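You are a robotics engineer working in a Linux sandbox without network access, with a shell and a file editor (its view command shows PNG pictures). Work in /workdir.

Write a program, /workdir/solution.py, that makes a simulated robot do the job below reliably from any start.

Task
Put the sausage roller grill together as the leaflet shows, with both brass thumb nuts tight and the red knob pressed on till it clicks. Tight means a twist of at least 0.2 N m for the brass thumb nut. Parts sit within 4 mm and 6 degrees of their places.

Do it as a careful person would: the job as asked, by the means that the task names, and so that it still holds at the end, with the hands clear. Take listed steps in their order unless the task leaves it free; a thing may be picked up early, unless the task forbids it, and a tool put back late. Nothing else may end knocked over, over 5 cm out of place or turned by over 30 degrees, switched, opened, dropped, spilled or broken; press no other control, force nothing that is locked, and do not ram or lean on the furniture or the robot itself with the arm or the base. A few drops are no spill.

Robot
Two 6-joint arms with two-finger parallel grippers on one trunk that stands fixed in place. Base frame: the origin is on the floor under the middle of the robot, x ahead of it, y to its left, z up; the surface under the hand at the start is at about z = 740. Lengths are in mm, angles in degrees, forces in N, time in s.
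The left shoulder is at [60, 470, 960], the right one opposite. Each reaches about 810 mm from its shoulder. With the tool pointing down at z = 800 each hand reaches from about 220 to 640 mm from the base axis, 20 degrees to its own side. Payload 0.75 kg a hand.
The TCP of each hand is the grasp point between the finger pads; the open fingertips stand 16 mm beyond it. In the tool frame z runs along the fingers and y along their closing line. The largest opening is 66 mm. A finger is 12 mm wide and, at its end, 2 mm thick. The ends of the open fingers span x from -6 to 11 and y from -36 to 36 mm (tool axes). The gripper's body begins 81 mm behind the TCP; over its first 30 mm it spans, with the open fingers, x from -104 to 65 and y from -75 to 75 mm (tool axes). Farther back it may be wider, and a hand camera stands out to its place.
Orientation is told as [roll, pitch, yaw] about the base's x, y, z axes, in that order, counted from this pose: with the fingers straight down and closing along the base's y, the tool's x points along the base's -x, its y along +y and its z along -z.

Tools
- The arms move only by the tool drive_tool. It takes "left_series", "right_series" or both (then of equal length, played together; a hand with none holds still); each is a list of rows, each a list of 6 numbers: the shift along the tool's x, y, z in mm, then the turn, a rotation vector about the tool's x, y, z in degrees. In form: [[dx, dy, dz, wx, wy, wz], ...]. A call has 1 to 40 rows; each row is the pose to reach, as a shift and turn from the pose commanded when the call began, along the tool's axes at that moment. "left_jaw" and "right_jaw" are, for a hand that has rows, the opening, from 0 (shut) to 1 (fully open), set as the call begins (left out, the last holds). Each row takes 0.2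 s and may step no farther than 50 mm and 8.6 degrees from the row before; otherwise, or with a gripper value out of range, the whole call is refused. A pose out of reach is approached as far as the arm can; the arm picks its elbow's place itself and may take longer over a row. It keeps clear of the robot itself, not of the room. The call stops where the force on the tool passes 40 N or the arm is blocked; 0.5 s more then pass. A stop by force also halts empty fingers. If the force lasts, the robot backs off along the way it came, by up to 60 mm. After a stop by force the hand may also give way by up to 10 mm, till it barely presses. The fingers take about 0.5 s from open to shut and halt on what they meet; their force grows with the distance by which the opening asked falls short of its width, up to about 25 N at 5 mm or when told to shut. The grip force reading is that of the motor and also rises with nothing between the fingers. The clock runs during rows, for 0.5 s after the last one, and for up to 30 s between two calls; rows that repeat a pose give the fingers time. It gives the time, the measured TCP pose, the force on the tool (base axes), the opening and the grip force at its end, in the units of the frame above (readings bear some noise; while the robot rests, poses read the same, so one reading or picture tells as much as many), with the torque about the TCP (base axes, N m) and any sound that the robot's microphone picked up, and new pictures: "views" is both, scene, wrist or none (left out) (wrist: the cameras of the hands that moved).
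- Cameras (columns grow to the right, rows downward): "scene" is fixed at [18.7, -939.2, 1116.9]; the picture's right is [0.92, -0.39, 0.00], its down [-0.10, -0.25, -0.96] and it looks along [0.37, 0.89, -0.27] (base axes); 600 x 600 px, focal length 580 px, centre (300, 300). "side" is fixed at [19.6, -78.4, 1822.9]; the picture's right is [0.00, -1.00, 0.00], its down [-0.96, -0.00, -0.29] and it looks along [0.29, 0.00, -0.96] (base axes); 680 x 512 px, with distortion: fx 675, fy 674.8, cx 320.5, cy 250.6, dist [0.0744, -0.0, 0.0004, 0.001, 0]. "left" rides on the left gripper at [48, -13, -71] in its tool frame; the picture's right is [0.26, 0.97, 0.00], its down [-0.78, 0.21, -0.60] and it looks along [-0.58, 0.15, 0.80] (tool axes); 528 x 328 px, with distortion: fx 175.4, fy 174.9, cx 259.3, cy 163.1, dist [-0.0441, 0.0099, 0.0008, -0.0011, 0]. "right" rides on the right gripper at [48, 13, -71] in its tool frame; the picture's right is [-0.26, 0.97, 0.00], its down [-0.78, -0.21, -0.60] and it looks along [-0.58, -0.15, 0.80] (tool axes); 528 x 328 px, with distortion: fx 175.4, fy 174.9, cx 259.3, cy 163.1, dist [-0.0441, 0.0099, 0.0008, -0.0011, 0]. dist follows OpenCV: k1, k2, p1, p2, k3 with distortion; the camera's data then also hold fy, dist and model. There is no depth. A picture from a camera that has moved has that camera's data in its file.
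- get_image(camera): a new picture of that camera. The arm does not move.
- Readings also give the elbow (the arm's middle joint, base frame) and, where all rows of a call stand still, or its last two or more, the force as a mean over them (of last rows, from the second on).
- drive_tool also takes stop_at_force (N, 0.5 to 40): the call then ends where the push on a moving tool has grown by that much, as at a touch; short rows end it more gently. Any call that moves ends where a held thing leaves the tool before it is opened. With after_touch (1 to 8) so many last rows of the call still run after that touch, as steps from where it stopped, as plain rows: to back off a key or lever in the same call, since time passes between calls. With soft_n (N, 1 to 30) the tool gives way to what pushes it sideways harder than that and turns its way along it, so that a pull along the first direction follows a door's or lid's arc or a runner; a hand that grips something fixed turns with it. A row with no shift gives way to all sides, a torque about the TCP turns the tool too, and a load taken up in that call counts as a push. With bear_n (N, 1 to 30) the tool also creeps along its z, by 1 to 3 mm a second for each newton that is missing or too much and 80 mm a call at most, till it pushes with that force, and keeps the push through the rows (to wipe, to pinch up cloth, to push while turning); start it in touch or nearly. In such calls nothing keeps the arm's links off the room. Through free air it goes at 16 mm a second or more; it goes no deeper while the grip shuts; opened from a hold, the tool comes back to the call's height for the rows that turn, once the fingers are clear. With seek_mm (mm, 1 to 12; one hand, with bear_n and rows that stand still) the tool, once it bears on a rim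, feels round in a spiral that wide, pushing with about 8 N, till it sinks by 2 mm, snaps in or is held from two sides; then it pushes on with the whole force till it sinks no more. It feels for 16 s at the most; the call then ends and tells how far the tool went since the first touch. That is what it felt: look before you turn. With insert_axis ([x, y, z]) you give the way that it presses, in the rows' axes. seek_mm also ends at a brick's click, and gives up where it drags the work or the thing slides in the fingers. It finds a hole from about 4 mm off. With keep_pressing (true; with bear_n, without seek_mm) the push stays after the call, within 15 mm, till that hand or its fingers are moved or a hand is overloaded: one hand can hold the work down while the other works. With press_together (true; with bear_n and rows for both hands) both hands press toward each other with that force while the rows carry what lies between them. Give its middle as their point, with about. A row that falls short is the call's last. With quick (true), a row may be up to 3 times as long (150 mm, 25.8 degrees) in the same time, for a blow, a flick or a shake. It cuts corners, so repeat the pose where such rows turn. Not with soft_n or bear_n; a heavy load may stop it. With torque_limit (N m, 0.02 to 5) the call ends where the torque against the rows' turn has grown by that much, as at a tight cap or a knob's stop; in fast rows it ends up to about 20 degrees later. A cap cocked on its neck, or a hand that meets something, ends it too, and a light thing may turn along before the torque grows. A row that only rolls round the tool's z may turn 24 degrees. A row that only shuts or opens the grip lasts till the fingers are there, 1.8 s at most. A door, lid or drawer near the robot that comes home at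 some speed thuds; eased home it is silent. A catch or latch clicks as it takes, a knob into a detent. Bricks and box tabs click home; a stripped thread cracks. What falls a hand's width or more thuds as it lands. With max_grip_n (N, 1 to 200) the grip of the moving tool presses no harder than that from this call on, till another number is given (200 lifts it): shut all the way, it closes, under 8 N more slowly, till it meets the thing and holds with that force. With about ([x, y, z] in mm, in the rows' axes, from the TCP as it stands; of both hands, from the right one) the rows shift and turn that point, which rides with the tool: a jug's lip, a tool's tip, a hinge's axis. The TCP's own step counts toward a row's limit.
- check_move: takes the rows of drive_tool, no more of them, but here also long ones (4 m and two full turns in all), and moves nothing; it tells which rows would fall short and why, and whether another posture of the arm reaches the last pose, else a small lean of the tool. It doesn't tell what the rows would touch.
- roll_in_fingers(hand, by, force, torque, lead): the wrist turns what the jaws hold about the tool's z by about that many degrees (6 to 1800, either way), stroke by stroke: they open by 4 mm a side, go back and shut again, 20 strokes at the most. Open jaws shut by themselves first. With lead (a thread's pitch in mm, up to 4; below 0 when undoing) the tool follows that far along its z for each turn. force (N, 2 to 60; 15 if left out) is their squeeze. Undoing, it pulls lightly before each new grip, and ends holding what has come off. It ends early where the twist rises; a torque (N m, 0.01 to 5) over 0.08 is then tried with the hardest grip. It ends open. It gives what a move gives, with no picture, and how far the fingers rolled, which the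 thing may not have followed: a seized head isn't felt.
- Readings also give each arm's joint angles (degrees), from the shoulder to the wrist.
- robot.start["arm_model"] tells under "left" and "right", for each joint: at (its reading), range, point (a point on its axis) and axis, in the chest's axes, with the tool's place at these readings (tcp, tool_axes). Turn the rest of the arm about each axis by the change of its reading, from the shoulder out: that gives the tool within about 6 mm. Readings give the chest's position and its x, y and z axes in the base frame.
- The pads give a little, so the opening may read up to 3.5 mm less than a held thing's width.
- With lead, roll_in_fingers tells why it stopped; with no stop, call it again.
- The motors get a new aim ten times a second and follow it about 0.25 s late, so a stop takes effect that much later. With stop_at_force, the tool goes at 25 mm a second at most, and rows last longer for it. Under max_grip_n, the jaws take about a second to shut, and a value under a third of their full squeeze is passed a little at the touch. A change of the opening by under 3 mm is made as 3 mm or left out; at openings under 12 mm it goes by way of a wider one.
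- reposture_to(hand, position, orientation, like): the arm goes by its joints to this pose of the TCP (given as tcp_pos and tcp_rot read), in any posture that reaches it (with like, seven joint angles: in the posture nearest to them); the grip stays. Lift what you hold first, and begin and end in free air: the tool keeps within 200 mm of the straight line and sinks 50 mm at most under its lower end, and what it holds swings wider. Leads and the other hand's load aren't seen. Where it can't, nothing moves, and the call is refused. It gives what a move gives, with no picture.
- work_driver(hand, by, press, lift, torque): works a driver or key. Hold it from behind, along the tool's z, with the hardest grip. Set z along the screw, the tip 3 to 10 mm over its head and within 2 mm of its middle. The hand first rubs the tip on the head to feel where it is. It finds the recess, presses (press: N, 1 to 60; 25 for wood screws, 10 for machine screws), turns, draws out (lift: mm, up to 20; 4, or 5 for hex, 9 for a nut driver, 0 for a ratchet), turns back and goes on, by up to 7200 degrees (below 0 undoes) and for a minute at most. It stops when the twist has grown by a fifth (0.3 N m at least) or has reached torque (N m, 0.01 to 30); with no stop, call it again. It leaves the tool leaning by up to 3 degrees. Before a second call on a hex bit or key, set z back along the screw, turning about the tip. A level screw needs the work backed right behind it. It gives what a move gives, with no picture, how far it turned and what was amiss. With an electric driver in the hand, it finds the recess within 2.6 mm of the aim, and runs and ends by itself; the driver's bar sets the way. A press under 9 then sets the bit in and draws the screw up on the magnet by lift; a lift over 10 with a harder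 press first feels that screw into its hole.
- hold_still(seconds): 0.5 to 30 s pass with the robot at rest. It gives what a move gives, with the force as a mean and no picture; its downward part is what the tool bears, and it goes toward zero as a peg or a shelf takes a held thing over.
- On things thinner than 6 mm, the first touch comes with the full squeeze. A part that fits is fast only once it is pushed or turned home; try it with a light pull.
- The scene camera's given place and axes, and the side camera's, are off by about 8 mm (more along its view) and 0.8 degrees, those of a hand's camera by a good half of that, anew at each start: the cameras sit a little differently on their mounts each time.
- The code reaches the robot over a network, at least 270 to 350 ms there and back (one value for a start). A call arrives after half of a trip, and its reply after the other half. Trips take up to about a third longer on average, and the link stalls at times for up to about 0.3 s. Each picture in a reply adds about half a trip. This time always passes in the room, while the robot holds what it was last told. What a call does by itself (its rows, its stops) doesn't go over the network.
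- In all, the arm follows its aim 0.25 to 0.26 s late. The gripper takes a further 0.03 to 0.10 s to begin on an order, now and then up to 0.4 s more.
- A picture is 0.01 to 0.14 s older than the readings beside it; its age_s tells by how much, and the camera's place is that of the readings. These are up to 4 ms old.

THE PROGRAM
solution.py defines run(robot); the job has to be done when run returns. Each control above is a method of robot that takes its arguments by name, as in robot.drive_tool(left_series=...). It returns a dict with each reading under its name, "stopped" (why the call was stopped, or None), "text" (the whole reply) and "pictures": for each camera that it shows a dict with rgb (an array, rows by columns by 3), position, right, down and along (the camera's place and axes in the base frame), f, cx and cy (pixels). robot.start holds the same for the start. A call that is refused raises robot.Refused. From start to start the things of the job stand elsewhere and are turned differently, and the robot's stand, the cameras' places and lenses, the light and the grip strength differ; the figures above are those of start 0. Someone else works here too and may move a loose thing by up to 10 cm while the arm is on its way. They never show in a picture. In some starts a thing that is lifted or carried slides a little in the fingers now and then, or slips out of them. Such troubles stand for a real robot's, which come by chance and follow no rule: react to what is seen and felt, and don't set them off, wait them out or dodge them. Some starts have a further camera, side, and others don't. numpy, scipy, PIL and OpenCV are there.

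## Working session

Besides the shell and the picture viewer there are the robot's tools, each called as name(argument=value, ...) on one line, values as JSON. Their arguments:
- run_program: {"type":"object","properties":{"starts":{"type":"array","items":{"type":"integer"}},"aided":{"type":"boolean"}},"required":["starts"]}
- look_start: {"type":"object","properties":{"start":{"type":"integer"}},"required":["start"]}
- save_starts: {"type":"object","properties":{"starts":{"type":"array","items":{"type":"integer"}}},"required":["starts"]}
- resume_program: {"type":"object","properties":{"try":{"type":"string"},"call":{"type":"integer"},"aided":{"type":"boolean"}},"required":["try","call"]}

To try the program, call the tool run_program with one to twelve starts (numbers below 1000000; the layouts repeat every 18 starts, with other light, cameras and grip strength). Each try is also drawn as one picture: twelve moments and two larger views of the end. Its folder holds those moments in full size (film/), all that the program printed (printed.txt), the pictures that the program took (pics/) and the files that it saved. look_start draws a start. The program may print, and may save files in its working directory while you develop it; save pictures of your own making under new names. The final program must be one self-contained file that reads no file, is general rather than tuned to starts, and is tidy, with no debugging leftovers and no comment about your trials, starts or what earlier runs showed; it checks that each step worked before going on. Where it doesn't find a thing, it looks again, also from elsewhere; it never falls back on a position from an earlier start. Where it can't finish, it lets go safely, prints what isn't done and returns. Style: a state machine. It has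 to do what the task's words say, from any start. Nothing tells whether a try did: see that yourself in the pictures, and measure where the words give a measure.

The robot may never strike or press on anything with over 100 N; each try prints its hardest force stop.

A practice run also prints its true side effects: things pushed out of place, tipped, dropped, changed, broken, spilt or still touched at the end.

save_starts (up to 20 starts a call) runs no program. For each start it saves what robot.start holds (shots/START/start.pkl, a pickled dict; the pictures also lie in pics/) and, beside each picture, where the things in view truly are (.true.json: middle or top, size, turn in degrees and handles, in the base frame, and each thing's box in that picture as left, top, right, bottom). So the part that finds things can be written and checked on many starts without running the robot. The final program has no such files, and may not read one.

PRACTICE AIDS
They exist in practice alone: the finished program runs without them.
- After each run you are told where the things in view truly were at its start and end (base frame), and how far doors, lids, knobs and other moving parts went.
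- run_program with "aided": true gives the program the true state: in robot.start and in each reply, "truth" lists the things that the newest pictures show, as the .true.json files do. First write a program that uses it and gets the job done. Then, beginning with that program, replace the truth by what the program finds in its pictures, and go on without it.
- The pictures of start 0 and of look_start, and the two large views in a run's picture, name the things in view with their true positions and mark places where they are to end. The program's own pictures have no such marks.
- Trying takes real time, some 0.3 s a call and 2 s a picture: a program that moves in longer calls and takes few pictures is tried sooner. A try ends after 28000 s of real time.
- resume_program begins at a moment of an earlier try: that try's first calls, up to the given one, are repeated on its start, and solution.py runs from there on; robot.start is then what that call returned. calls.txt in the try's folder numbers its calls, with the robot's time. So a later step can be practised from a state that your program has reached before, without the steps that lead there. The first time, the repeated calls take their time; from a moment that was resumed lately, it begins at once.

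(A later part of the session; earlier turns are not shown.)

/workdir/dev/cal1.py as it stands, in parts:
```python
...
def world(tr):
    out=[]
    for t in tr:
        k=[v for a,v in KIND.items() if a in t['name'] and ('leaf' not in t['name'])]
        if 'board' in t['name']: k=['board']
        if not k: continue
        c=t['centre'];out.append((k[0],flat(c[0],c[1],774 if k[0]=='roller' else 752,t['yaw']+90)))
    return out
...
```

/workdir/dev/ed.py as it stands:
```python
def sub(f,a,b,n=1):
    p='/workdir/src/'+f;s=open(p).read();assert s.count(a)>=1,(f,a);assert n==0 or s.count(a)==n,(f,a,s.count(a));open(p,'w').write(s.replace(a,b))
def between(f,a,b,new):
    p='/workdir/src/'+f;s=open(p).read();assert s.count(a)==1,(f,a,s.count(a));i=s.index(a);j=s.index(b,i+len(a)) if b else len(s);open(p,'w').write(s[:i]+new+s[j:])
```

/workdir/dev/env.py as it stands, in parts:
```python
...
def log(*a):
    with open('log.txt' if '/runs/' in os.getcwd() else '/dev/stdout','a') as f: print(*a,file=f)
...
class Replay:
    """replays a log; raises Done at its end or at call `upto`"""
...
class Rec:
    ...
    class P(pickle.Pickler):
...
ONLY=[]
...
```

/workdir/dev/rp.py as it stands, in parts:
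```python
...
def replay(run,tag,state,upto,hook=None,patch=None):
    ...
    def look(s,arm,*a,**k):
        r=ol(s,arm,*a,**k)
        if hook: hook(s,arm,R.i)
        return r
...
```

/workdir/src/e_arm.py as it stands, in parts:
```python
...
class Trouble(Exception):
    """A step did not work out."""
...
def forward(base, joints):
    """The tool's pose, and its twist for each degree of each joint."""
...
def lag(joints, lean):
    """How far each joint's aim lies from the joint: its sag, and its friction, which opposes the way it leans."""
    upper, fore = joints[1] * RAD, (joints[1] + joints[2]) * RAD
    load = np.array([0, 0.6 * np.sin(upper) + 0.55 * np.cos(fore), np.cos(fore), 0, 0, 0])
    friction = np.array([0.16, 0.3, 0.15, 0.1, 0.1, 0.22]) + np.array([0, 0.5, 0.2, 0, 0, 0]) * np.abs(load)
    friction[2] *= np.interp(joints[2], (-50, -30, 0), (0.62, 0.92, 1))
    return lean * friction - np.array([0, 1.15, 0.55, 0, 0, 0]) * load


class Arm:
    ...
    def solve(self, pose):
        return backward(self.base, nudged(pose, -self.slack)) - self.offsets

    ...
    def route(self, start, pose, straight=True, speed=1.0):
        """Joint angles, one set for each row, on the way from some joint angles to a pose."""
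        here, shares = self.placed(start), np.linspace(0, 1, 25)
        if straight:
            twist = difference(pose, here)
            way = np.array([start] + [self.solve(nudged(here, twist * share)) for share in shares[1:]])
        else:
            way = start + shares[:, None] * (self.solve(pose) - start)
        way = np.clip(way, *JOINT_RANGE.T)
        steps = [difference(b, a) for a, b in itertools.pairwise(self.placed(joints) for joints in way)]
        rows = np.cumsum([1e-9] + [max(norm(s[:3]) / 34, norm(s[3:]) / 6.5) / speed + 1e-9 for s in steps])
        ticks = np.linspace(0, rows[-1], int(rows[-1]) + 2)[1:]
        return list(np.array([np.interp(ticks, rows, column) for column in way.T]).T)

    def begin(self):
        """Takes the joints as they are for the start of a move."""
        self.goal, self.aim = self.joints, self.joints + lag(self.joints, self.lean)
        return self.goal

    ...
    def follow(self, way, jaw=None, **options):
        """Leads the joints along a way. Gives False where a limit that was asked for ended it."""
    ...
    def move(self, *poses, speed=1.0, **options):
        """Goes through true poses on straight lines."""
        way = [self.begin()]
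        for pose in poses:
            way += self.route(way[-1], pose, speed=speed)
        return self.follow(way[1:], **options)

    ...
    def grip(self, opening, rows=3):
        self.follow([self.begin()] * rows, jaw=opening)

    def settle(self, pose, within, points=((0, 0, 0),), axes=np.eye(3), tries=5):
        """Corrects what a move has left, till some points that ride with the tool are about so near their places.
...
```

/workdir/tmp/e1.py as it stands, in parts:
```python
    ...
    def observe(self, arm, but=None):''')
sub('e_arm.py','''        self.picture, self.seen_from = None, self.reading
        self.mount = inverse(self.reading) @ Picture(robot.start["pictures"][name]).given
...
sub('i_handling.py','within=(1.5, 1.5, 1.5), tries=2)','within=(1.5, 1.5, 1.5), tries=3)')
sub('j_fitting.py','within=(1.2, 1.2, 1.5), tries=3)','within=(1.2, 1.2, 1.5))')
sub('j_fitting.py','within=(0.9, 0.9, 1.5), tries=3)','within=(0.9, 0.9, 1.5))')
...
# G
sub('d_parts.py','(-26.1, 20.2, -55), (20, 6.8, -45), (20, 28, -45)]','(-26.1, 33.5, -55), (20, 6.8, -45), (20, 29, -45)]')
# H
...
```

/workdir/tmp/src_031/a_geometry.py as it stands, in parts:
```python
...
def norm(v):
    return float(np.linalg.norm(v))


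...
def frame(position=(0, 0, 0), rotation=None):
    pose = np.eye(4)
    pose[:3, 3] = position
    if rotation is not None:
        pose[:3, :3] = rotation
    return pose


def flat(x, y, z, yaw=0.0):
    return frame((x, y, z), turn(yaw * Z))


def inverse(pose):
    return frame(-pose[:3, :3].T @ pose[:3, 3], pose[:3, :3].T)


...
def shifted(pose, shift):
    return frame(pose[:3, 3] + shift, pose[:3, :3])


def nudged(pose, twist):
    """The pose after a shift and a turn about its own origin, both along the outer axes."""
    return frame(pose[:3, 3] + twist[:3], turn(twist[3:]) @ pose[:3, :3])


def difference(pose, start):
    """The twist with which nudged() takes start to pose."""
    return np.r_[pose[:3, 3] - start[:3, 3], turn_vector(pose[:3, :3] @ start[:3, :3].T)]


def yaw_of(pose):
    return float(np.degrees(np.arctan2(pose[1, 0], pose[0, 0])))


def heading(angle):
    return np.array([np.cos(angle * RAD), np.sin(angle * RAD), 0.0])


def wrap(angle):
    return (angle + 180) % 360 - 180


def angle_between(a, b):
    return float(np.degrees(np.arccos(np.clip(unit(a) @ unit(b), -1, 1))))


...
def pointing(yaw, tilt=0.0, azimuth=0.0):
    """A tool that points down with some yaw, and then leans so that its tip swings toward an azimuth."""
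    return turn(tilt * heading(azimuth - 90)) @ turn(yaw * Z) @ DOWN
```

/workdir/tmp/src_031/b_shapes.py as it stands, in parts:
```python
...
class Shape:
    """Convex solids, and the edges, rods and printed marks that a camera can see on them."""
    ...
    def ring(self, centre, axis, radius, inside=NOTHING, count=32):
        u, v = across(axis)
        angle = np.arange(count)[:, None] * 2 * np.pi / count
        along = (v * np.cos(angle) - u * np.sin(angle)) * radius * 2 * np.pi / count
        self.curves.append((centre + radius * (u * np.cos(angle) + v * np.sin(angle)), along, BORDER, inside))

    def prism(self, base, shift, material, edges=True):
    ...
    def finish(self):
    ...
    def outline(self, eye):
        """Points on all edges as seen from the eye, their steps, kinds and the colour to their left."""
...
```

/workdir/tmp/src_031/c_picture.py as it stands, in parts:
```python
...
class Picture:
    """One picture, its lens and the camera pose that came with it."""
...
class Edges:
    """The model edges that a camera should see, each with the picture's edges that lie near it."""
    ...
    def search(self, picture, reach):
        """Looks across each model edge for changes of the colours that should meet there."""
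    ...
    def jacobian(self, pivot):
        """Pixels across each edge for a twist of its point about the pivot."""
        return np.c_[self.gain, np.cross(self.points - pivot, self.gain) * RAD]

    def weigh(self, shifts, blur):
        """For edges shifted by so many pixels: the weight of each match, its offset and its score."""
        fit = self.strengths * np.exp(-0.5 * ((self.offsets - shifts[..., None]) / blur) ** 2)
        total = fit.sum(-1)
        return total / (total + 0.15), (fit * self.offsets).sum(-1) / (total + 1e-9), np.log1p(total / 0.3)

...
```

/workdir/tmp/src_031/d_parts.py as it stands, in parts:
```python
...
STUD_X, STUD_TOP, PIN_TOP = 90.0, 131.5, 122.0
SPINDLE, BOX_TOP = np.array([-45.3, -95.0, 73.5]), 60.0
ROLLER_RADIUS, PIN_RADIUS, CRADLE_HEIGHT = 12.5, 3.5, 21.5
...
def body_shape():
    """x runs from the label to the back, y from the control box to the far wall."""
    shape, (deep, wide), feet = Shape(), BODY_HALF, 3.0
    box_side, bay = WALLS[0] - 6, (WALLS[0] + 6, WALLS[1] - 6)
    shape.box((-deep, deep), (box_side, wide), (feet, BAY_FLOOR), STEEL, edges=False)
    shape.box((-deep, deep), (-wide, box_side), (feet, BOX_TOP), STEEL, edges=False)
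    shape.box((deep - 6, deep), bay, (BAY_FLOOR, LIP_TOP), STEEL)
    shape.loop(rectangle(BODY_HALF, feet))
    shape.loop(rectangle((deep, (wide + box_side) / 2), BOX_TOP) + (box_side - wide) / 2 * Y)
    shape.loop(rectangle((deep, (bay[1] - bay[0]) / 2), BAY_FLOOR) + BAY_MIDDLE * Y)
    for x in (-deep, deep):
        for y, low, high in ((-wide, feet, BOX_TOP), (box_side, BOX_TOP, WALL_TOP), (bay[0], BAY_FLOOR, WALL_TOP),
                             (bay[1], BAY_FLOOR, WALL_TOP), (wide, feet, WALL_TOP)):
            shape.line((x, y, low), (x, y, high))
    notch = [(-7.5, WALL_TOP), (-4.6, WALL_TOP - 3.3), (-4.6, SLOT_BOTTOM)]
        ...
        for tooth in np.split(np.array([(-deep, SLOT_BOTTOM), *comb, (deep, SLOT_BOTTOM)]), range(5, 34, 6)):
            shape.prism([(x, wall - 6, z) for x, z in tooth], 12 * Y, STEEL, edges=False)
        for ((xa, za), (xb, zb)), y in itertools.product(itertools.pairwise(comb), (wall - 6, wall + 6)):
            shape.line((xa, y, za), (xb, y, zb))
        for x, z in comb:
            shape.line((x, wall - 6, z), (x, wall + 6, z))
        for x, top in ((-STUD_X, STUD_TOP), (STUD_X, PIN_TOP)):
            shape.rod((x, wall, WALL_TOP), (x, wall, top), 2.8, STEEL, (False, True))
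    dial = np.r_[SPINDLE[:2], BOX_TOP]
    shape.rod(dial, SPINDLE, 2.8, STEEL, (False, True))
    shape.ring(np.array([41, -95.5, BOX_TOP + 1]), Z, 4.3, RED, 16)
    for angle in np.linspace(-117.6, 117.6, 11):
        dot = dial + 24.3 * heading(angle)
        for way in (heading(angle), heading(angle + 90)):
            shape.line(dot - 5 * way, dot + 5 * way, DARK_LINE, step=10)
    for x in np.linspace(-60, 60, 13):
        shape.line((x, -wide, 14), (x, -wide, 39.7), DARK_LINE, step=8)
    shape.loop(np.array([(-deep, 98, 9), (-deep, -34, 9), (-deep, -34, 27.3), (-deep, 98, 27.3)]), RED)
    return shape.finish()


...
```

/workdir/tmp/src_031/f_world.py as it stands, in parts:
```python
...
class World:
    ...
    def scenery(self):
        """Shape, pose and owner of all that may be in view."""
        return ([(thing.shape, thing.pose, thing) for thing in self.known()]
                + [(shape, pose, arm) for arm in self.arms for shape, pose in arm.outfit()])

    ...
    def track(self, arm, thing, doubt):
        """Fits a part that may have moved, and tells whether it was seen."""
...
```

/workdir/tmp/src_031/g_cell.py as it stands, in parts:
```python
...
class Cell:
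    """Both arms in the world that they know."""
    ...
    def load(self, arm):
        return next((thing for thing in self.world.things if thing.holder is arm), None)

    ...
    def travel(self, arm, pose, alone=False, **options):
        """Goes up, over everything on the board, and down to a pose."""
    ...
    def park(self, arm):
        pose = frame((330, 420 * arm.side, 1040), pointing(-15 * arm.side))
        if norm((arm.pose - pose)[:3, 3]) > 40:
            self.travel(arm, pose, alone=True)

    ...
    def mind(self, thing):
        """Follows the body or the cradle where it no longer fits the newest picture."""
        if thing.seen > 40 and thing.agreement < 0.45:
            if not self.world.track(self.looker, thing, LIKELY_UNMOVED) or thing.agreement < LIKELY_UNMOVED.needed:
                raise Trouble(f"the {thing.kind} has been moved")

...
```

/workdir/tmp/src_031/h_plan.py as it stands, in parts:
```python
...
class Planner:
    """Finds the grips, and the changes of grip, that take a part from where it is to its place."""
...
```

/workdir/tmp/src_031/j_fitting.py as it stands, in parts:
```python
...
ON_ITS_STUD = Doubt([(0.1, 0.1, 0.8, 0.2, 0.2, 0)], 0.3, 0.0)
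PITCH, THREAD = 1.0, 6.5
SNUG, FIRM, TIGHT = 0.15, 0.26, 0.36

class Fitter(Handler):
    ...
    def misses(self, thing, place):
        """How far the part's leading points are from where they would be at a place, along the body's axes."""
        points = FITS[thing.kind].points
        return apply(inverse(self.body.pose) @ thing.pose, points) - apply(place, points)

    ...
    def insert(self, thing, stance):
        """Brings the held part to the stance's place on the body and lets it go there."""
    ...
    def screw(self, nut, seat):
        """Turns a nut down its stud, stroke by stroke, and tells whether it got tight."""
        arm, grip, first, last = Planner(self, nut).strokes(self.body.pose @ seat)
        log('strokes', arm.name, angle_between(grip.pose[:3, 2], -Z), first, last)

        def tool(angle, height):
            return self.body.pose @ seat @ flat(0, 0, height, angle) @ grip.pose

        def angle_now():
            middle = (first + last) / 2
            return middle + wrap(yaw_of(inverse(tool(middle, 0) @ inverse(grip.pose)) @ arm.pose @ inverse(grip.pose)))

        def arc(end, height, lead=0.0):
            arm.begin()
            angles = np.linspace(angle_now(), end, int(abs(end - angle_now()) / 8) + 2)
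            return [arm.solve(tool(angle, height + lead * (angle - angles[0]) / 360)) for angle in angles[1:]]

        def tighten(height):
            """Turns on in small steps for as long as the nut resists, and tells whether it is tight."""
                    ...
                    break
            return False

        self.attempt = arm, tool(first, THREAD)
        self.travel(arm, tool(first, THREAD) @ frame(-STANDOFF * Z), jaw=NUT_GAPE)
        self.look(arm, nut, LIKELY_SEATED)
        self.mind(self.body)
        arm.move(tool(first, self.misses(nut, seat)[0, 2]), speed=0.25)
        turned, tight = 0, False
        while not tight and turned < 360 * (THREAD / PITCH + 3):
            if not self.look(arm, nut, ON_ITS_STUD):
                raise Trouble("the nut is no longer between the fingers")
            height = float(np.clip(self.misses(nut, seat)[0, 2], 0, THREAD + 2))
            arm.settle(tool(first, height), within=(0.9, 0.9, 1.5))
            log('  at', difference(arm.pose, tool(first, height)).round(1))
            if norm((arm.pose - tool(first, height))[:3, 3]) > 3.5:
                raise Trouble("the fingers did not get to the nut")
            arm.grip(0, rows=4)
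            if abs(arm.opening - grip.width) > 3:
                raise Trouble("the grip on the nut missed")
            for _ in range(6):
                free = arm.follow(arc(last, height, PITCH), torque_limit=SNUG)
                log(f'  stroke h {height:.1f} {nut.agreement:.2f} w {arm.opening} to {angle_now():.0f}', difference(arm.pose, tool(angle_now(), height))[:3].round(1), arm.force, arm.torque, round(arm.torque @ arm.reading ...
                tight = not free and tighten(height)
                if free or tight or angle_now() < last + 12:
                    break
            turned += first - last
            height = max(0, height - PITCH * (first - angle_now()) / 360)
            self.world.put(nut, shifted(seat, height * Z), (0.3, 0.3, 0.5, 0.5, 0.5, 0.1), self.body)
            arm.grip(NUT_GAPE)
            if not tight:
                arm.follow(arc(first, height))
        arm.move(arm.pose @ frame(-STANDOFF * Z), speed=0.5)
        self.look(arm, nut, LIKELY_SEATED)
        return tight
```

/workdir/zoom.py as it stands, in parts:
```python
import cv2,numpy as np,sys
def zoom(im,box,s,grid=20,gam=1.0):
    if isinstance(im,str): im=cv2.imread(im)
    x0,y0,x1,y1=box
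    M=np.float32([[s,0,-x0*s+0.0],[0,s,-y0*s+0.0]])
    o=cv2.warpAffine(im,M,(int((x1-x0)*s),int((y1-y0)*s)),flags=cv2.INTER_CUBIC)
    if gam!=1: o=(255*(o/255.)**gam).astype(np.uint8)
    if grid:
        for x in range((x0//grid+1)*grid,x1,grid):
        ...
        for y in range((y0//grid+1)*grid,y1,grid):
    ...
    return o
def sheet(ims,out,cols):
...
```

View /workdir/tmp/a.png

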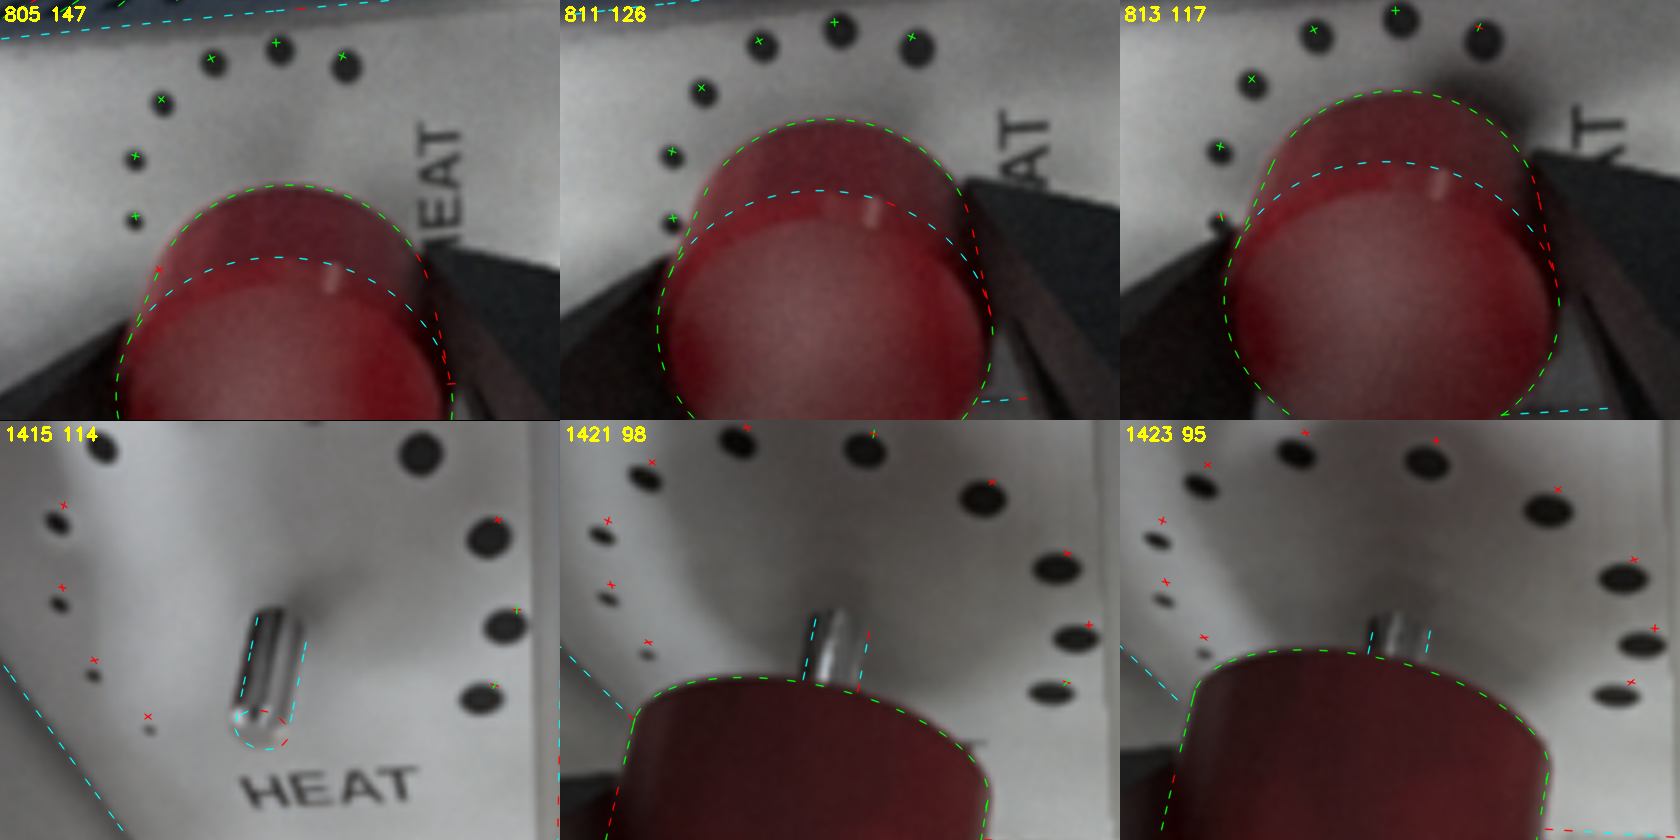

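```bash
cd /workdir && sed -n 80,200p src/c_*.py
```

```text
def cast_all(things, eye, rays):
    """Depth, material and index of the first of the (shape, pose) pairs that each ray meets."""
    depth, material, owner = np.full(len(rays), np.inf), np.zeros(len(rays), int), np.full(len(rays), -1)
    for index, (shape, pose) in enumerate(things):
        local = inverse(pose)
        near, stuff = shape.cast(apply(local, eye), rays @ local[:3, :3].T)
        nearer = near < depth
        depth[nearer], material[nearer], owner[nearer] = near[nearer], stuff[nearer], index
    return depth, material, owner


class Edges:
    """The model edges that a camera should see, each with the picture's edges that lie near it."""

    def __init__(self, picture, camera, things, wanted, spacing=4.0):
        eye, view = camera[:3, 3], inverse(camera)
        rows = []
        for index in wanted:
            shape, pose = things[index]
            points, steps, kinds, insides = shape.outline(apply(inverse(pose), eye))
            points, steps = apply(pose, points), steps @ pose[:3, :3].T
            local = apply(view, points)
            pixels = picture.project(local)
            along = picture.project(local + 0.01 * steps @ view[:3, :3].T) * 100 - pixels * 100
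            length = np.linalg.norm(along, axis=1)
            keep = (local[:, 2] > 8) & picture.shows(pixels) & (length > 0.05)
            keep &= (np.diff(np.cumsum(np.minimum(length, spacing) * keep) // spacing, prepend=0) > 0) | (kinds > 0)
            rows.append((points[keep], pixels[keep], unit(along[keep]), kinds[keep], insides[keep],
                         np.full(keep.sum(), index), np.flatnonzero(keep)))
        points, pixels, along, kinds, insides, owner, number = (np.concatenate(c) for c in zip(*rows))
        normals = np.c_[-along[:, 1], along[:, 0]]
        count = len(points)
        beside = picture.rays(np.r_[pixels + 1.2 * normals, pixels - 1.2 * normals]) @ camera[:3, :3].T
        depth, material, _ = cast_all(things, eye, np.r_[points - eye, beside])
        distance = np.linalg.norm(points - eye, axis=1)
        keep = (1 - depth[:count]) * distance < 0.6
        ahead, behind = material[count:2 * count], np.where(insides > 0, insides, material[2 * count:])
        self.points, self.pixels, self.normals = points[keep], pixels[keep], normals[keep]
        self.owner, self.number = owner[keep], number[keep]
        local = apply(view, self.points)
        moved = picture.project(local[:, None] + 0.01 * view[:3, :3].T[None]) if len(local) else np.zeros((0, 3, 2))
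        self.gain = ((moved - self.pixels[:, None]) * self.normals[:, None]).sum(2) * 100
        self.kinds, self.ahead, self.behind = kinds[keep], ahead[keep], behind[keep]

    def search(self, picture, reach):
        """Looks across each model edge for changes of the colours that should meet there."""
        kinds, ahead, behind = self.kinds, self.ahead, self.behind
        ticks = np.arange(-reach - 1, reach + 1.1, 0.5)
        spots = self.pixels[:, None] + ticks[None, :, None] * self.normals[:, None]
        slope_x, slope_y = (picture.read(slope, spots) for slope in picture.slope)
        nx, ny = self.normals[:, 0, None, None], self.normals[:, 1, None, None]
        over, along = slope_x * nx + slope_y * ny, slope_y * nx - slope_x * ny
        first, second = COLOURS[ahead] @ OPPONENT.T, COLOURS[behind] @ OPPONENT.T
        change = (first - second) / ((first[:, :1] + second[:, :1]) / 2 + 15)
        change[(np.minimum(ahead, behind) == NOTHING) & (np.maximum(ahead, behind) != BLACK), 0] = 0
        contrast = np.linalg.norm(change / OPPONENT_SPREAD, axis=1)
        self.telling = contrast > 1.1
        blend = change / OPPONENT_SPREAD ** 2 / np.maximum(contrast, 1e-6)[:, None] ** 2
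        signed = (np.einsum("ntc,nc->nt", over, blend) - 0.6 * np.abs(np.einsum("ntc,nc->nt", along, blend))) / 0.12
        plain = (np.hypot(over[..., 0], 0.5 * over[..., 1]) - 0.6 * np.hypot(along[..., 0], 0.5 * along[..., 1])) / 0.05
        response = np.where(self.telling[:, None], signed, plain)
        dark = kinds == DARK_LINE
        if dark.any():
            grey = picture.read(picture.opponent[..., 0], spots[dark])
            sides = np.minimum(np.roll(grey, 6, axis=1), np.roll(grey, -6, axis=1))
            depth = cv2.GaussianBlur(grey, (7, 1), 2.0, sigmaY=0)
            valley = (depth <= np.roll(depth, 1, axis=1)) & (depth < np.roll(depth, -1, axis=1))
            response[dark] = np.where(valley, (sides - grey) / (sides + 15) / 0.15, 0)
        left, middle, right = response[:, :-2], response[:, 1:-1], response[:, 2:]
        height = np.where((middle >= left) & (middle > right) & (middle > 0.12), middle, 0)
        height *= picture.shows(spots[:, 1:-1], 1)
        border = (np.minimum(ahead, behind) == NOTHING) & (np.maximum(ahead, behind) == BLUE)
        if reach > 6 and border.any():
            height[border] *= picture.read(picture.beyond_board, spots[border, 1:-1])
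        exact = ticks[1:-1] + 0.25 * (right - left) / np.maximum(2 * middle - left - right, 1e-6)
        if dark.any():
            left, middle, right = depth[:, :-2], depth[:, 1:-1], depth[:, 2:]
            exact[dark] = ticks[1:-1] + 0.25 * (left - right) / np.maximum(left + right - 2 * middle, 1e-6)
        rank = np.argsort(-np.tanh(height) + np.abs(ticks[1:-1]) * 0.3 / reach * (height > 0), axis=1)[:, :PEAKS]
        self.strengths = np.tanh(np.take_along_axis(height, rank, 1)) ** 2
        self.offsets = np.take_along_axis(exact, rank, 1) * (self.strengths > 0)
        self.telling |= dark

    def jacobian(self, pivot):
        """Pixels across each edge for a twist of its point about the pivot."""
        return np.c_[self.gain, np.cross(self.points - pivot, self.gain) * RAD]

    def weigh(self, shifts, blur):
        """For edges shifted by so many pixels: the weight of each match, its offset and its score."""
        fit = self.strengths * np.exp(-0.5 * ((self.offsets - shifts[..., None]) / blur) ** 2)
        total = fit.sum(-1)
        return total / (total + 0.15), (fit * self.offsets).sum(-1) / (total + 1e-9), np.log1p(total / 0.3)

    def solve(self, jacobian, mean, covariance, blurs, starts=1, noise=2.5, rows=None):
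        """The parameters that lay the model's edges best on the picture's, and the information gained."""
        worth = np.where(self.telling, 1.0, 0.6) / noise ** 2 * (1 if rows is None else rows)
        prior = np.linalg.inv(covariance)
        spread = np.random.default_rng(0).standard_normal((starts, len(mean))) @ np.linalg.cholesky(covariance).T
        guesses = (mean + spread) * (np.arange(starts) > 0)[:, None]
        for step, blur in enumerate(blurs):
            weight, offset, score = self.weigh(guesses @ jacobian.T, blur)
            if step >= len(blurs) // 3 and len(guesses) > 6:
                best = np.argsort(-self.merit(score, worth, guesses - mean, prior))[:max(6, len(guesses) // 2)]
                guesses, weight, offset = guesses[best], weight[best], offset[best]
            weight = weight * worth / max(1.0, blur / 1.5)
            gained = np.einsum("hn,ni->hin", weight, jacobian) @ jacobian
            pull = (weight * offset) @ jacobian + prior @ mean
            guesses = np.linalg.solve(gained + prior, pull[..., None])[..., 0]
        weight, _, score = self.weigh(guesses @ jacobian.T, blurs[-1])
        best = int(np.argmax(self.merit(score, worth, guesses - mean, prior)))
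        self.weight = weight[best]
        return guesses[best], gained[best]

    @staticmethod
    def merit(score, worth, away, prior):
        return score @ worth - 0.5 * ((away @ prior) * away).sum(1)
```

```bash
cd /workdir/dev && export OMP_NUM_THREADS=1 OPENBLAS_NUM_THREADS=1 && cat > t36.py <<'EOF'
# collects pictures of the body with the estimated scene in the body's frame
from rp import *
env.log=lambda *a:None
data=[]
def hook(C,arm,i):
    B=C.body
    if B.known and B.seen>50 and B.agreement>0.42:
        cam=inverse(B.pose)@arm.camera
        if all(norm(difference(cam,d['cam']))>14 for d in data):
            names={id(s):k for k,s in SHAPES.items()}|{id(FINGERS[0]):0,id(FINGERS[1]):1}
            sc=[(names[id(s)],inverse(B.pose)@p) for s,p,o in C.world.scenery() if s is not HAND]
            pic={k:v for k,v in arm.picture.data.items()};data.append(dict(pic=pic,cam=cam,scene=sc,i=i,run=run))
for spec in sys.argv[2:]:
    run,tag,upto=spec.split(':')
    try: replay(run,tag,'fetch',int(upto),hook)
    except Exception as e: print('x',repr(e));del Replay.n
    print(spec,len(data),flush=True)
pickle.dump(data,open(f'../tmp/ba_{sys.argv[1]}.pkl','wb'))
EOF
(timeout 570 python t36.py a 031_start36:thepan:470 031_start36:theknob:9999 031_start21:thepan:240 > ../tmp/o1.txt 2>&1 &) ; timeout 570 python t36.py b 031_start64:thepan:385 031_start64:nut2:1260 031_start64:theknob:1426 031_start50:thepan:260 031_start52:thepan:290 2>&1 | grep -v "^Done"; grep -v "^Done" ../tmp/o1.txt
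```

```text
end 386 drive_tool
031_start64:thepan:385 28
end 1261 drive_tool
031_start64:nut2:1260 31
Trouble in fit: the knob lies too badly in the fingers
end 1427 drive_tool
031_start64:theknob:1426 33
end 261 drive_tool
031_start50:thepan:260 59
end 291 drive_tool
031_start52:thepan:290 76
Trouble in check: the pan is not home
Trouble in fasten: the fingers did not get to the nut
Trouble in fetch: the nut has been moved
end 471 drive_tool
031_start36:thepan:470 48
The grill is put together.
031_start36:theknob:9999 52
Trouble in fetch: the pan has been moved
end 241 drive_tool
031_start21:thepan:240 82
```

```bash
cd /workdir/dev && export OMP_NUM_THREADS=1 OPENBLAS_NUM_THREADS=1 && cat > t37.py <<'EOF'
# bundle adjustment of named dimensions of the body
from env import *
import re
data=[d for t in 'ab' for d in pickle.load(open(f'../tmp/ba_{t}.pkl','rb'))]
P0=dict(deep=100,ylo=-123.5,yhi=123.5,feet=3,floor=46,lip=69,lipx=94,slot=80,top=108,w0=-52.5,w1=117.5,half=6,box=60,sx=-45.3,sy=-95,sz=73.5,dx=-45.3,dy=-95,dz=60,dr=24.3,da=117.6,stud=90,studz=131.5,pinz=122,pitch=33,sw=4.6,lx=41,ly=-95.5,lz=61,lr=4.3,vx=60,vy=-123.5,lab0=98,lab1=-34,labz0=9,labz1=27.3,rs=2.8)
def build(p):
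    shape=Shape();deep,feet=p['deep'],p['feet'];W=(p['w0'],p['w1']);h=p['half'];box_side,bay=W[0]-h,(W[0]+h,W[1]-h);top=p['top'];SB=p['slot']
    def rect(y0,y1,z): return np.array([(-deep,y0,z),(deep,y0,z),(deep,y1,z),(-deep,y1,z)])
    def line(a,b,kind=BORDER,inside=NOTHING,n=None,key=[0]):
        a,b=np.asarray(a,float),np.asarray(b,float);k=len(shape.curves)
        if k not in COUNTS: COUNTS[k]=n or max(1,int(norm(b-a)/1.5+.37))
        c=COUNTS[k];sh=(np.arange(c)[:,None]+.5)/c;shape.curves.append((a+sh*(b-a),np.tile((b-a)/c,(c,1)),kind,inside))
    def loop(c,inside=NOTHING):
        for a,b in zip(c,np.roll(c,-1,0)): line(a,b,inside=inside)
    shape.box((-deep,deep),(box_side,W[1]+h),(feet,p['floor']),STEEL,edges=False)
    shape.box((-deep,deep),(p['ylo'],box_side),(feet,p['box']),STEEL,edges=False)
    shape.box((p['lipx'],deep),bay,(p['floor'],p['lip']),STEEL,edges=False)
    loop(np.array([(p['lipx'],bay[0],p['lip']),(deep,bay[0],p['lip']),(deep,bay[1],p['lip']),(p['lipx'],bay[1],p['lip'])]))
    loop(rect(p['ylo'],W[1]+h,feet));loop(rect(p['ylo'],box_side,p['box']));loop(rect(*bay,p['floor']))
    for x in (-deep,deep):
        for y,lo,hi in ((p['ylo'],feet,p['box']),(box_side,p['box'],top),(bay[0],p['floor'],top),(bay[1],p['floor'],top),(W[1]+h,feet,top)): line((x,y,lo),(x,y,hi))
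    notch=[(-p['sw']-2.9,top),(-p['sw'],top-3.3),(-p['sw'],SB)];notch+=[(-x,z) for x,z in reversed(notch)]
    comb=[(-deep,top)]+[(s*p['pitch']+x,z) for s in range(-2,3) for x,z in notch]+[(deep,top)]
    for wall in W:
        shape.box((-deep,deep),(wall-h,wall+h),(p['floor'],SB),STEEL,edges=False)
        for tooth in np.split(np.array([(-deep,SB),*comb,(deep,SB)]),range(5,34,6)): shape.prism([(x,wall-h,z) for x,z in tooth],2*h*Y,STEEL,edges=False)
        for ((xa,za),(xb,zb)),y in itertools.product(itertools.pairwise(comb),(wall-h,wall+h)): line((xa,y,za),(xb,y,zb))
        for x,z in comb: line((x,wall-h,z),(x,wall+h,z))
        for x,t in ((-p['stud'],p['studz']),(p['stud'],p['pinz'])): shape.rod((x,wall,top),(x,wall,t),p['rs'],STEEL,(False,True))
    shape.rod((p['sx'],p['sy'],p['box']),(p['sx'],p['sy'],p['sz']),p['rs'],STEEL,(False,True))
    shape.ring(np.array([p['lx'],p['ly'],p['lz']]),Z,p['lr'],RED,16)
    for a in np.linspace(-p['da'],p['da'],11):
        dot=np.array([p['dx'],p['dy'],p['dz']])+p['dr']*heading(a)
        for way in (heading(a),heading(a+90)): line(dot-5*way,dot+5*way,DARK_LINE,n=1)
    for x in np.linspace(-p['vx'],p['vx'],13): line((x,p['vy'],14),(x,p['vy'],39.7),DARK_LINE,n=3)
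    loop(np.array([(-deep,p['lab0'],p['labz0']),(-deep,p['lab1'],p['labz0']),(-deep,p['lab1'],p['labz1']),(-deep,p['lab0'],p['labz1'])]),RED)
    return shape.finish()
COUNTS={}
names=[k for k in P0 if k not in('yhi',)];P=dict(P0);pics=[Picture(d['pic']) for d in data];cams=[d['cam'] for d in data]
for it in range(5):
    S=build(P);D=[build({**P,k:P[k]+.01}) for k in names];n=len(names)
    H=np.eye(n)/1.5**2;g=-np.array([P[k]-P0[k] for k in names])/1.5**2;back=[];tot=[]
    for d,pic,cam in zip(data,pics,cams):
        sc=[(S if k=='body' else SHAPES[k] if k in SHAPES else FINGERS[k],p) for k,p in d['scene']];bi=[k for k,p in d['scene']].index('body')
        E=Edges(pic,cam,sc,[bi]);E.search(pic,4);w,off,_=E.weigh(np.zeros(len(E.points)),(2,1.5,1,.8,.8)[it]);w=w*np.where(E.telling,1,.6)/2.5**2
        base=S.outline(cam[:3,3])[0];Jp=np.zeros((len(w),n))
        for j,s in enumerate(D):
            o=s.outline(cam[:3,3])[0]
            if len(o)==len(base): Jp[:,j]=((o-base)[E.number]*E.gain).sum(1)*100
        Jc=-E.jacobian(cam[:3,3]);pr=np.diag(1/np.array([1.5,1.5,1.5,.5,.5,.5])**2)
        A=Jc.T*w@Jc+pr;Bm=Jc.T*w@Jp;gc=Jc.T*w@off-pr@difference(cam,d['cam']);Ai=np.linalg.inv(A)
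        H+=Jp.T*w@Jp-Bm.T@Ai@Bm;g+=Jp.T*w@off-Bm.T@Ai@gc;back.append((Ai,Bm,gc));tot.append(E.weigh(np.zeros(len(E.points)),.8)[0].mean())
    step=np.linalg.solve(H,g);P={**P,**{k:P[k]+s for k,s in zip(names,step)}}
    cams=[nudged(c,Ai@(gc-Bm@step)) for c,(Ai,Bm,gc) in zip(cams,back)];print(it,round(np.mean(tot),3),flush=True)
sd=np.sqrt(np.diag(np.linalg.inv(H)))
print(' '.join(f'{k}={P[k]:.1f}({P[k]-P0[k]:+.1f}±{s:.1f})' for k,s in zip(names,sd)))
print(np.std([difference(c,d['cam']) for c,d in zip(cams,data)],axis=0),np.mean([difference(c,d['cam']) for c,d in zip(cams,data)],axis=0))
EOF
time python t37.py
```

```text
0 0.658
1 0.674
2 0.677
3 0.679
4 0.678
deep=100.1(+0.1±0.1) ylo=-123.5(-0.0±0.2) feet=5.2(+2.2±0.4) floor=45.7(-0.3±0.3) lip=68.8(-0.2±0.3) lipx=94.6(+0.6±0.1) slot=80.0(-0.0±0.3) top=107.6(-0.4±0.2) w0=-52.6(-0.1±0.2) w1=117.7(+0.2±0.2) half=6.0(+0.0±0.0) box=60.0(+0.0±0.3) sx=-45.1(+0.2±0.3) sy=-94.5(+0.5±0.3) sz=73.5(+0.0±0.6) dx=-45.3(+0.0±0.2) dy=-94.5(+0.5±0.2) dz=61.7(+1.7±0.3) dr=23.9(-0.4±0.2) da=119.4(+1.8±0.7) stud=90.1(+0.1±0.2) studz=131.3(-0.2±0.3) pinz=122.1(+0.1±0.3) pitch=33.1(+0.1±0.0) sw=4.7(+0.1±0.0) lx=40.5(-0.5±0.3) ly=-94.8(+0.7±0.3) lz=62.4(+1.4±0.6) lr=4.3(-0.0±0.2) vx=60.3(+0.3±0.5) vy=-124.2(-0.7±0.4) lab0=97.9(-0.1±1.2) lab1=-33.7(+0.3±1.0) labz0=10.9(+1.9±0.7) labz1=27.9(+0.6±0.6) rs=2.7(-0.1±0.1)
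[0.28 0.25 0.27 0.07 0.07 0.08] [-0.01 -0.01 -0.04  0.01 -0.   -0.  ]
real	0m32.649s
user	0m31.491s
sys	0m1.130s
```

```bash
cd /workdir && for d in runs/02[346]* runs/031_start36; do grep -A1 "torque grew" $d/log.txt | grep "stroke h" | awk -v d=${d:5} '{printf "%s ", $3} END {if (NR) print " <-", d}' | cut -c1-150; done; grep -h "tighten" runs/026_start{20,25,34,47}/log.txt runs/031_start64/log.txt | awk '{print $2, $(NF-1)}' | head -70 | tr '\n' ';'
```

```text
0.0 0.0  <- 024_start18
0.0 0.6  <- 024_start29
0.0 0.0  <- 026_start20
0.4 0.0  <- 026_start25
0.0 0.1  <- 026_start34
0.0 0.9  <- 026_start47
0.0 0.0 0.0 0.0 0.0 0.0  <- 026_start64
0.0 0.0 0.0 0.0 0.0 0.0 0.0 0.0 0.0 0.0 0.0  <- 031_start36
-20 0.26;-24 0.36;-11 0.23;-15 0.31;-19 0.34;-23 0.36;-24 0.29;-28 0.41;-98 0.21;-102 0.25;-106 0.36;-110 0.39;4 0.34;0 0.34;-4 0.34;-266 0.26;-270 0.29;-274 0.12;-278 0.13;-282 0.25;-286 0.3;-51 0.16;-55 0.21;-59 0.25;-63 0.3;-67 0.23;-71 0.23;-75 0.16;-79 0.11;-83 -0.02;-87 0.11;-91 0.23;-95 0.27;-99 0.28;-114 0.39;-128 0.13;-132 0.05;-136 -0.02;-140 -0.02;-133 0.13;-137 0.04;-141 -0.01;-145 -0.03;-138 -0.12;-142 -0.02;-146 0.09;-124 0.07;-128 0.12;-132 -0.1;-136 -0.22;-140 -0.15;-154 0.2;-158 0.23;-162 0.27;-166 0.26;-123 0.27;-127 0.11;-131 -0.11;-135 -0.13;-139 -0.25;-152 0.04;-156 0.11;-160 0.28;-164 0.1;-168 0.26;-127 0.11;-131 0.01;-135 -0.17;-139 -0.08;-126 0.19;
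```

```bash
cd /workdir/dev && export OMP_NUM_THREADS=1 OPENBLAS_NUM_THREADS=1 && cat > /workdir/tmp/e2.py <<'EOF'
import sys;sys.path.insert(0,'/workdir/dev')
from ed import *
sub('d_parts.py','np.array([-45.3, -95.0, 73.5]), 60.0','np.array([-45.1, -94.5, 73.5]), 60.0')
sub('d_parts.py','BODY_HALF, 3.0','BODY_HALF, 5.0')
sub('d_parts.py','shape.box((deep - 6, deep), bay','shape.box((deep - 5.4, deep), bay')
sub('d_parts.py','''    dial = np.r_[SPINDLE[:2], BOX_TOP]
    shape.rod(dial, SPINDLE, 2.8, STEEL, (False, True))
    shape.ring(np.array([41, -95.5, BOX_TOP + 1]), Z, 4.3, RED, 16)
    for angle in np.linspace(-117.6, 117.6, 11):
        dot = dial + 24.3 * heading(angle)''','''    dial = np.r_[SPINDLE[:2], BOX_TOP + 1.8]
    shape.rod(dial, SPINDLE, 2.8, STEEL, (False, True))
    shape.ring(np.array([40.5, -94.7, BOX_TOP + 2.4]), Z, 4.3, RED, 16)
    for angle in np.linspace(-120, 120, 11):
        dot = dial + 24 * heading(angle)''')
sub('d_parts.py','[(-deep, 98, 9), (-deep, -34, 9), (-deep, -34, 27.3), (-deep, 98, 27.3)]','[(-deep, 98, 11), (-deep, -34, 11), (-deep, -34, 28), (-deep, 98, 28)]')
sub('e_arm.py','np.array([0.16, 0.3, 0.15, 0.1, 0.1, 0.22])','np.array([0.11, 0.3, 0.15, 0.1, 0.1, 0.22])')
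sub('e_arm.py','''        rows = np.cumsum([1e-9] + [max(norm(s[:3]) / 34, norm(s[3:]) / 6.5) / speed + 1e-9 for s in steps])
''','''        speeds = np.minimum(speed, np.interp(way[1:, 2], (-62, -42), (0.35, 1)))
        rows = np.cumsum(np.r_[0, [max(norm(s[:3]) / 34, norm(s[3:]) / 6.5) for s in steps] / speeds] + 1e-9)
''')
sub('e_arm.py','''"""Joint angles, one set for each row, on the way from some joint angles to a pose."""''','''"""Joint angles, one set for each row, on the way to a pose; slow where a stretched arm would misread forces."""''')
between('j_fitting.py','''        turned, tight = 0, False
''','''            turned += first - last
''','''        turned, forced, tight = 0, 0, False
        while not tight and turned < 360 * (THREAD / PITCH + 3):
            if not (self.look(arm, nut, ON_ITS_STUD) or self.world.track(arm, self.body, LIKELY_UNMOVED)):
                raise Trouble("the nut is no longer between the fingers")
            height = float(np.clip(self.misses(nut, seat)[0, 2], 0, THREAD + 2))
            arm.settle(tool(first, height), within=(0.9, 0.9, 1.5))
            log('  at', difference(arm.pose, tool(first, height)).round(1))
            if norm((arm.pose - tool(first, height))[:3, 3]) > 3.5:
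                raise Trouble("the fingers did not get to the nut")
            arm.grip(0, rows=4)
            if abs(arm.opening - grip.width) > 3:
                raise Trouble("the grip on the nut missed")
            resists = not arm.follow(arc(last, height, PITCH), torque_limit=SNUG)
            log(f'  stroke h {height:.1f} {nut.agreement:.2f} w {arm.opening} to {angle_now():.0f}', difference(arm.pose, tool(angle_now(), height))[:3].round(1), arm.force, arm.torque, round(arm.torque @ arm.reading[:3, 2] / grip.pose[2, 2], 2))
            if resists and angle_between(grip.pose[:3, 2], -Z) < 8:
                tight = tighten(height)
            elif resists and height < 2.5:
                further = np.clip(angle_now() - last, 0, FORCED_TURN / 2)
                arm.follow(arc(angle_now() - further, height))
                forced += further
                tight = forced > FORCED_TURN
                log(f'    forced {forced:.0f}', difference(arm.pose, tool(angle_now(), height)).round(1), arm.force, arm.torque, arm.opening)
''')
sub('j_fitting.py','''        """Turns a nut down its stud, stroke by stroke, and tells whether it got tight."""''','''        """Turns a nut down its stud, stroke by stroke, and tells whether it got tight.

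        An upright hand feels the twist. A leaning one cannot, so it turns the resisting nut on till the pads slip.
        """''')
sub('j_fitting.py','SNUG, FIRM, TIGHT = 0.15, 0.26, 0.36','SNUG, FIRM, TIGHT, FORCED_TURN = 0.15, 0.26, 0.36, 90')
EOF
python /workdir/tmp/e2.py && cat > /workdir/solution.py <<'EOF'
import sys;sys.path.insert(0,'/workdir/dev')
from env import *
import env
def settle_exp(robot):
    C=Cell(robot);A=C.right;C.park(C.left);rng=np.random.default_rng(1);out=[];lag0=env.lag
    for name,base in (('near',frame((420,-200,900),pointing(10))),('far',frame((560,-170,880),pointing(-60,3,30))),('tilt',frame((628,-57,890),pointing(20,52,36)))):
        C.travel(A,shifted(base,20*Z),jaw=40);log(name,A.joints.round())
        for rep in range(6):
            for S in range(5):
                pose=shifted(base,rng.normal(0,2,3));A.move(shifted(pose,rng.normal(0,6,3)+18*Z),pose,speed=.25);errs=[]
                for k in range(6):
                    miss=(pose-A.pose)[:3,3];errs.append(miss)
                    if norm(miss/(.7,.7,1.5))<1 or k==5: break
                    askew=norm(difference(pose,A.pose)[3:])>0.7
                    J=forward(A.base,A.joints+A.offsets)[1][:3]
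                    step=A.solve(pose)-A.joints if askew else np.r_[np.linalg.solve(J[:,:3],miss),0,0,0]
                    if S==3 and not askew:
                        keep=np.flatnonzero(~((step[:3]*A.lean[:3]<0)&(np.abs(step[:3])<(.06,.12,.18))))
                        if len(keep): step=np.zeros(6);step[keep]=np.linalg.lstsq(J[:,keep]/np.c_[[.7,.7,1.5]],miss/(.7,.7,1.5),rcond=None)[0]
                    d=np.array([0,0,0,0,0,1.5]);q=A.begin()
                    if S==4: step=step-np.where(step*A.lean<0,1,0)*0  # under-compensated below
                    if S==0: way=[q+.5*step,q+step]
                    elif S==1: way=[q+.4*step+d,q+.8*step]
                    else: way=[q+.8*step+d,q+.8*step-d,q+.8*step+d,q+.8*step]
                    if S==4:
                        env.lag=lambda j,l:lag0(j,0.75*l);A.begin()
                    A.follow(way);env.lag=lag0
                out.append((name,S,np.array(errs)))
    pickle.dump(out,open('out.pkl','wb'))
class Twist(Assembly):
    def fasten(s):
        if s.thing.kind!='nut': return super().fasten()
        nut,seat=s.thing,s.step.seat;old=Planner.strokes;arm,g0,f0,l0=old(Planner(s,nut),s.body.pose@seat)
        tool=lambda g,a,h:s.body.pose@seat@flat(0,0,h,a)@g.pose
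        def now(g): return yaw_of(inverse(s.body.pose@seat)@arm.pose@inverse(g.pose))
        log('vertical',arm.name,angle_between(g0.pose[:3,2],-Z),f0,l0)
        s.travel(arm,tool(g0,f0,6)@frame(-45*Z),jaw=42);s.look(arm,nut,LIKELY_SEATED);arm.move(tool(g0,f0,6),speed=.25)
        for k in range(5):
            s.look(arm,nut,ON_ITS_STUD);h=s.misses(nut,seat)[0,2];arm.settle(tool(g0,f0,h),(.9,.9,1.5));arm.grip(0,4);arm.begin()
            ok=arm.follow([arm.solve(tool(g0,a,h+(a-f0)/360)) for a in np.linspace(f0,l0,42)[1:]],torque_limit=.15);log('pre',h,ok)
            s.world.put(nut,shifted(seat,(h-.9)*Z),(.3,.3,.5,.5,.5,.1),s.body);arm.grip(42);arm.begin()
            if not ok: break
            arm.follow([arm.solve(tool(g0,a,h-.9)) for a in np.linspace(l0,f0,42)[1:]])
        arm.move(arm.pose@frame(-45*Z),speed=.5)
        for lean in (55,50,20):
            G=GRIPS['nut'];GRIPS['nut']=[g for g in G if abs(angle_between(g.pose[:3,2],-Z)-lean)<1]
            a,g,f,l=old(Planner(s,nut),s.body.pose@seat);GRIPS['nut']=G;m=(f+l)/2;w=min(33 if lean>30 else 54,(f-l)/2)
            Planner.strokes=lambda p,seat:(a,g,m+w,m-w)
            log('tight',s.screw(nut,seat));s.park(a) if a is not arm else None
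            mid=(f0+l0)/2;s.travel(arm,tool(g0,mid,0)@frame(-45*Z),jaw=42);s.look(arm,nut,LIKELY_SEATED);s.mind(s.body);arm.move(tool(g0,mid,0),speed=.25);s.look(arm);arm.settle(tool(g0,mid,0),(.6,.6,1.5));arm.grip(0,4);arm.begin()
            line=''
            for da in [*range(3,19,3),*range(24,67,8),*range(56,15,-8),*range(16,-21,-4)]:
                arm.follow([arm.solve(tool(g0,mid+da,0))]*2+[arm.solve(tool(g0,mid+da,0))]*(da<20));line+=f' {wrap(now(g0)-mid):.0f}:{-arm.torque@arm.reading[:3,2]:.2f}'
            log('CURVE',lean,line)
            arm.follow([arm.solve(tool(g0,mid+da,0)) for da in range(-12,100,8)]);arm.grip(42);arm.move(arm.pose@frame(-45*Z),speed=.5)
        s.steps=[];return s.withdraw
def run(robot):
    robot=Rec(robot)
    if os.getcwd().endswith(('t1','t5')): return settle_exp(robot)
    env.ONLY[:]=['bar 1','nut 1'];Twist(robot).run()
EOF
cd /workdir && python -c "import solution"
```

```text
(no output)
```

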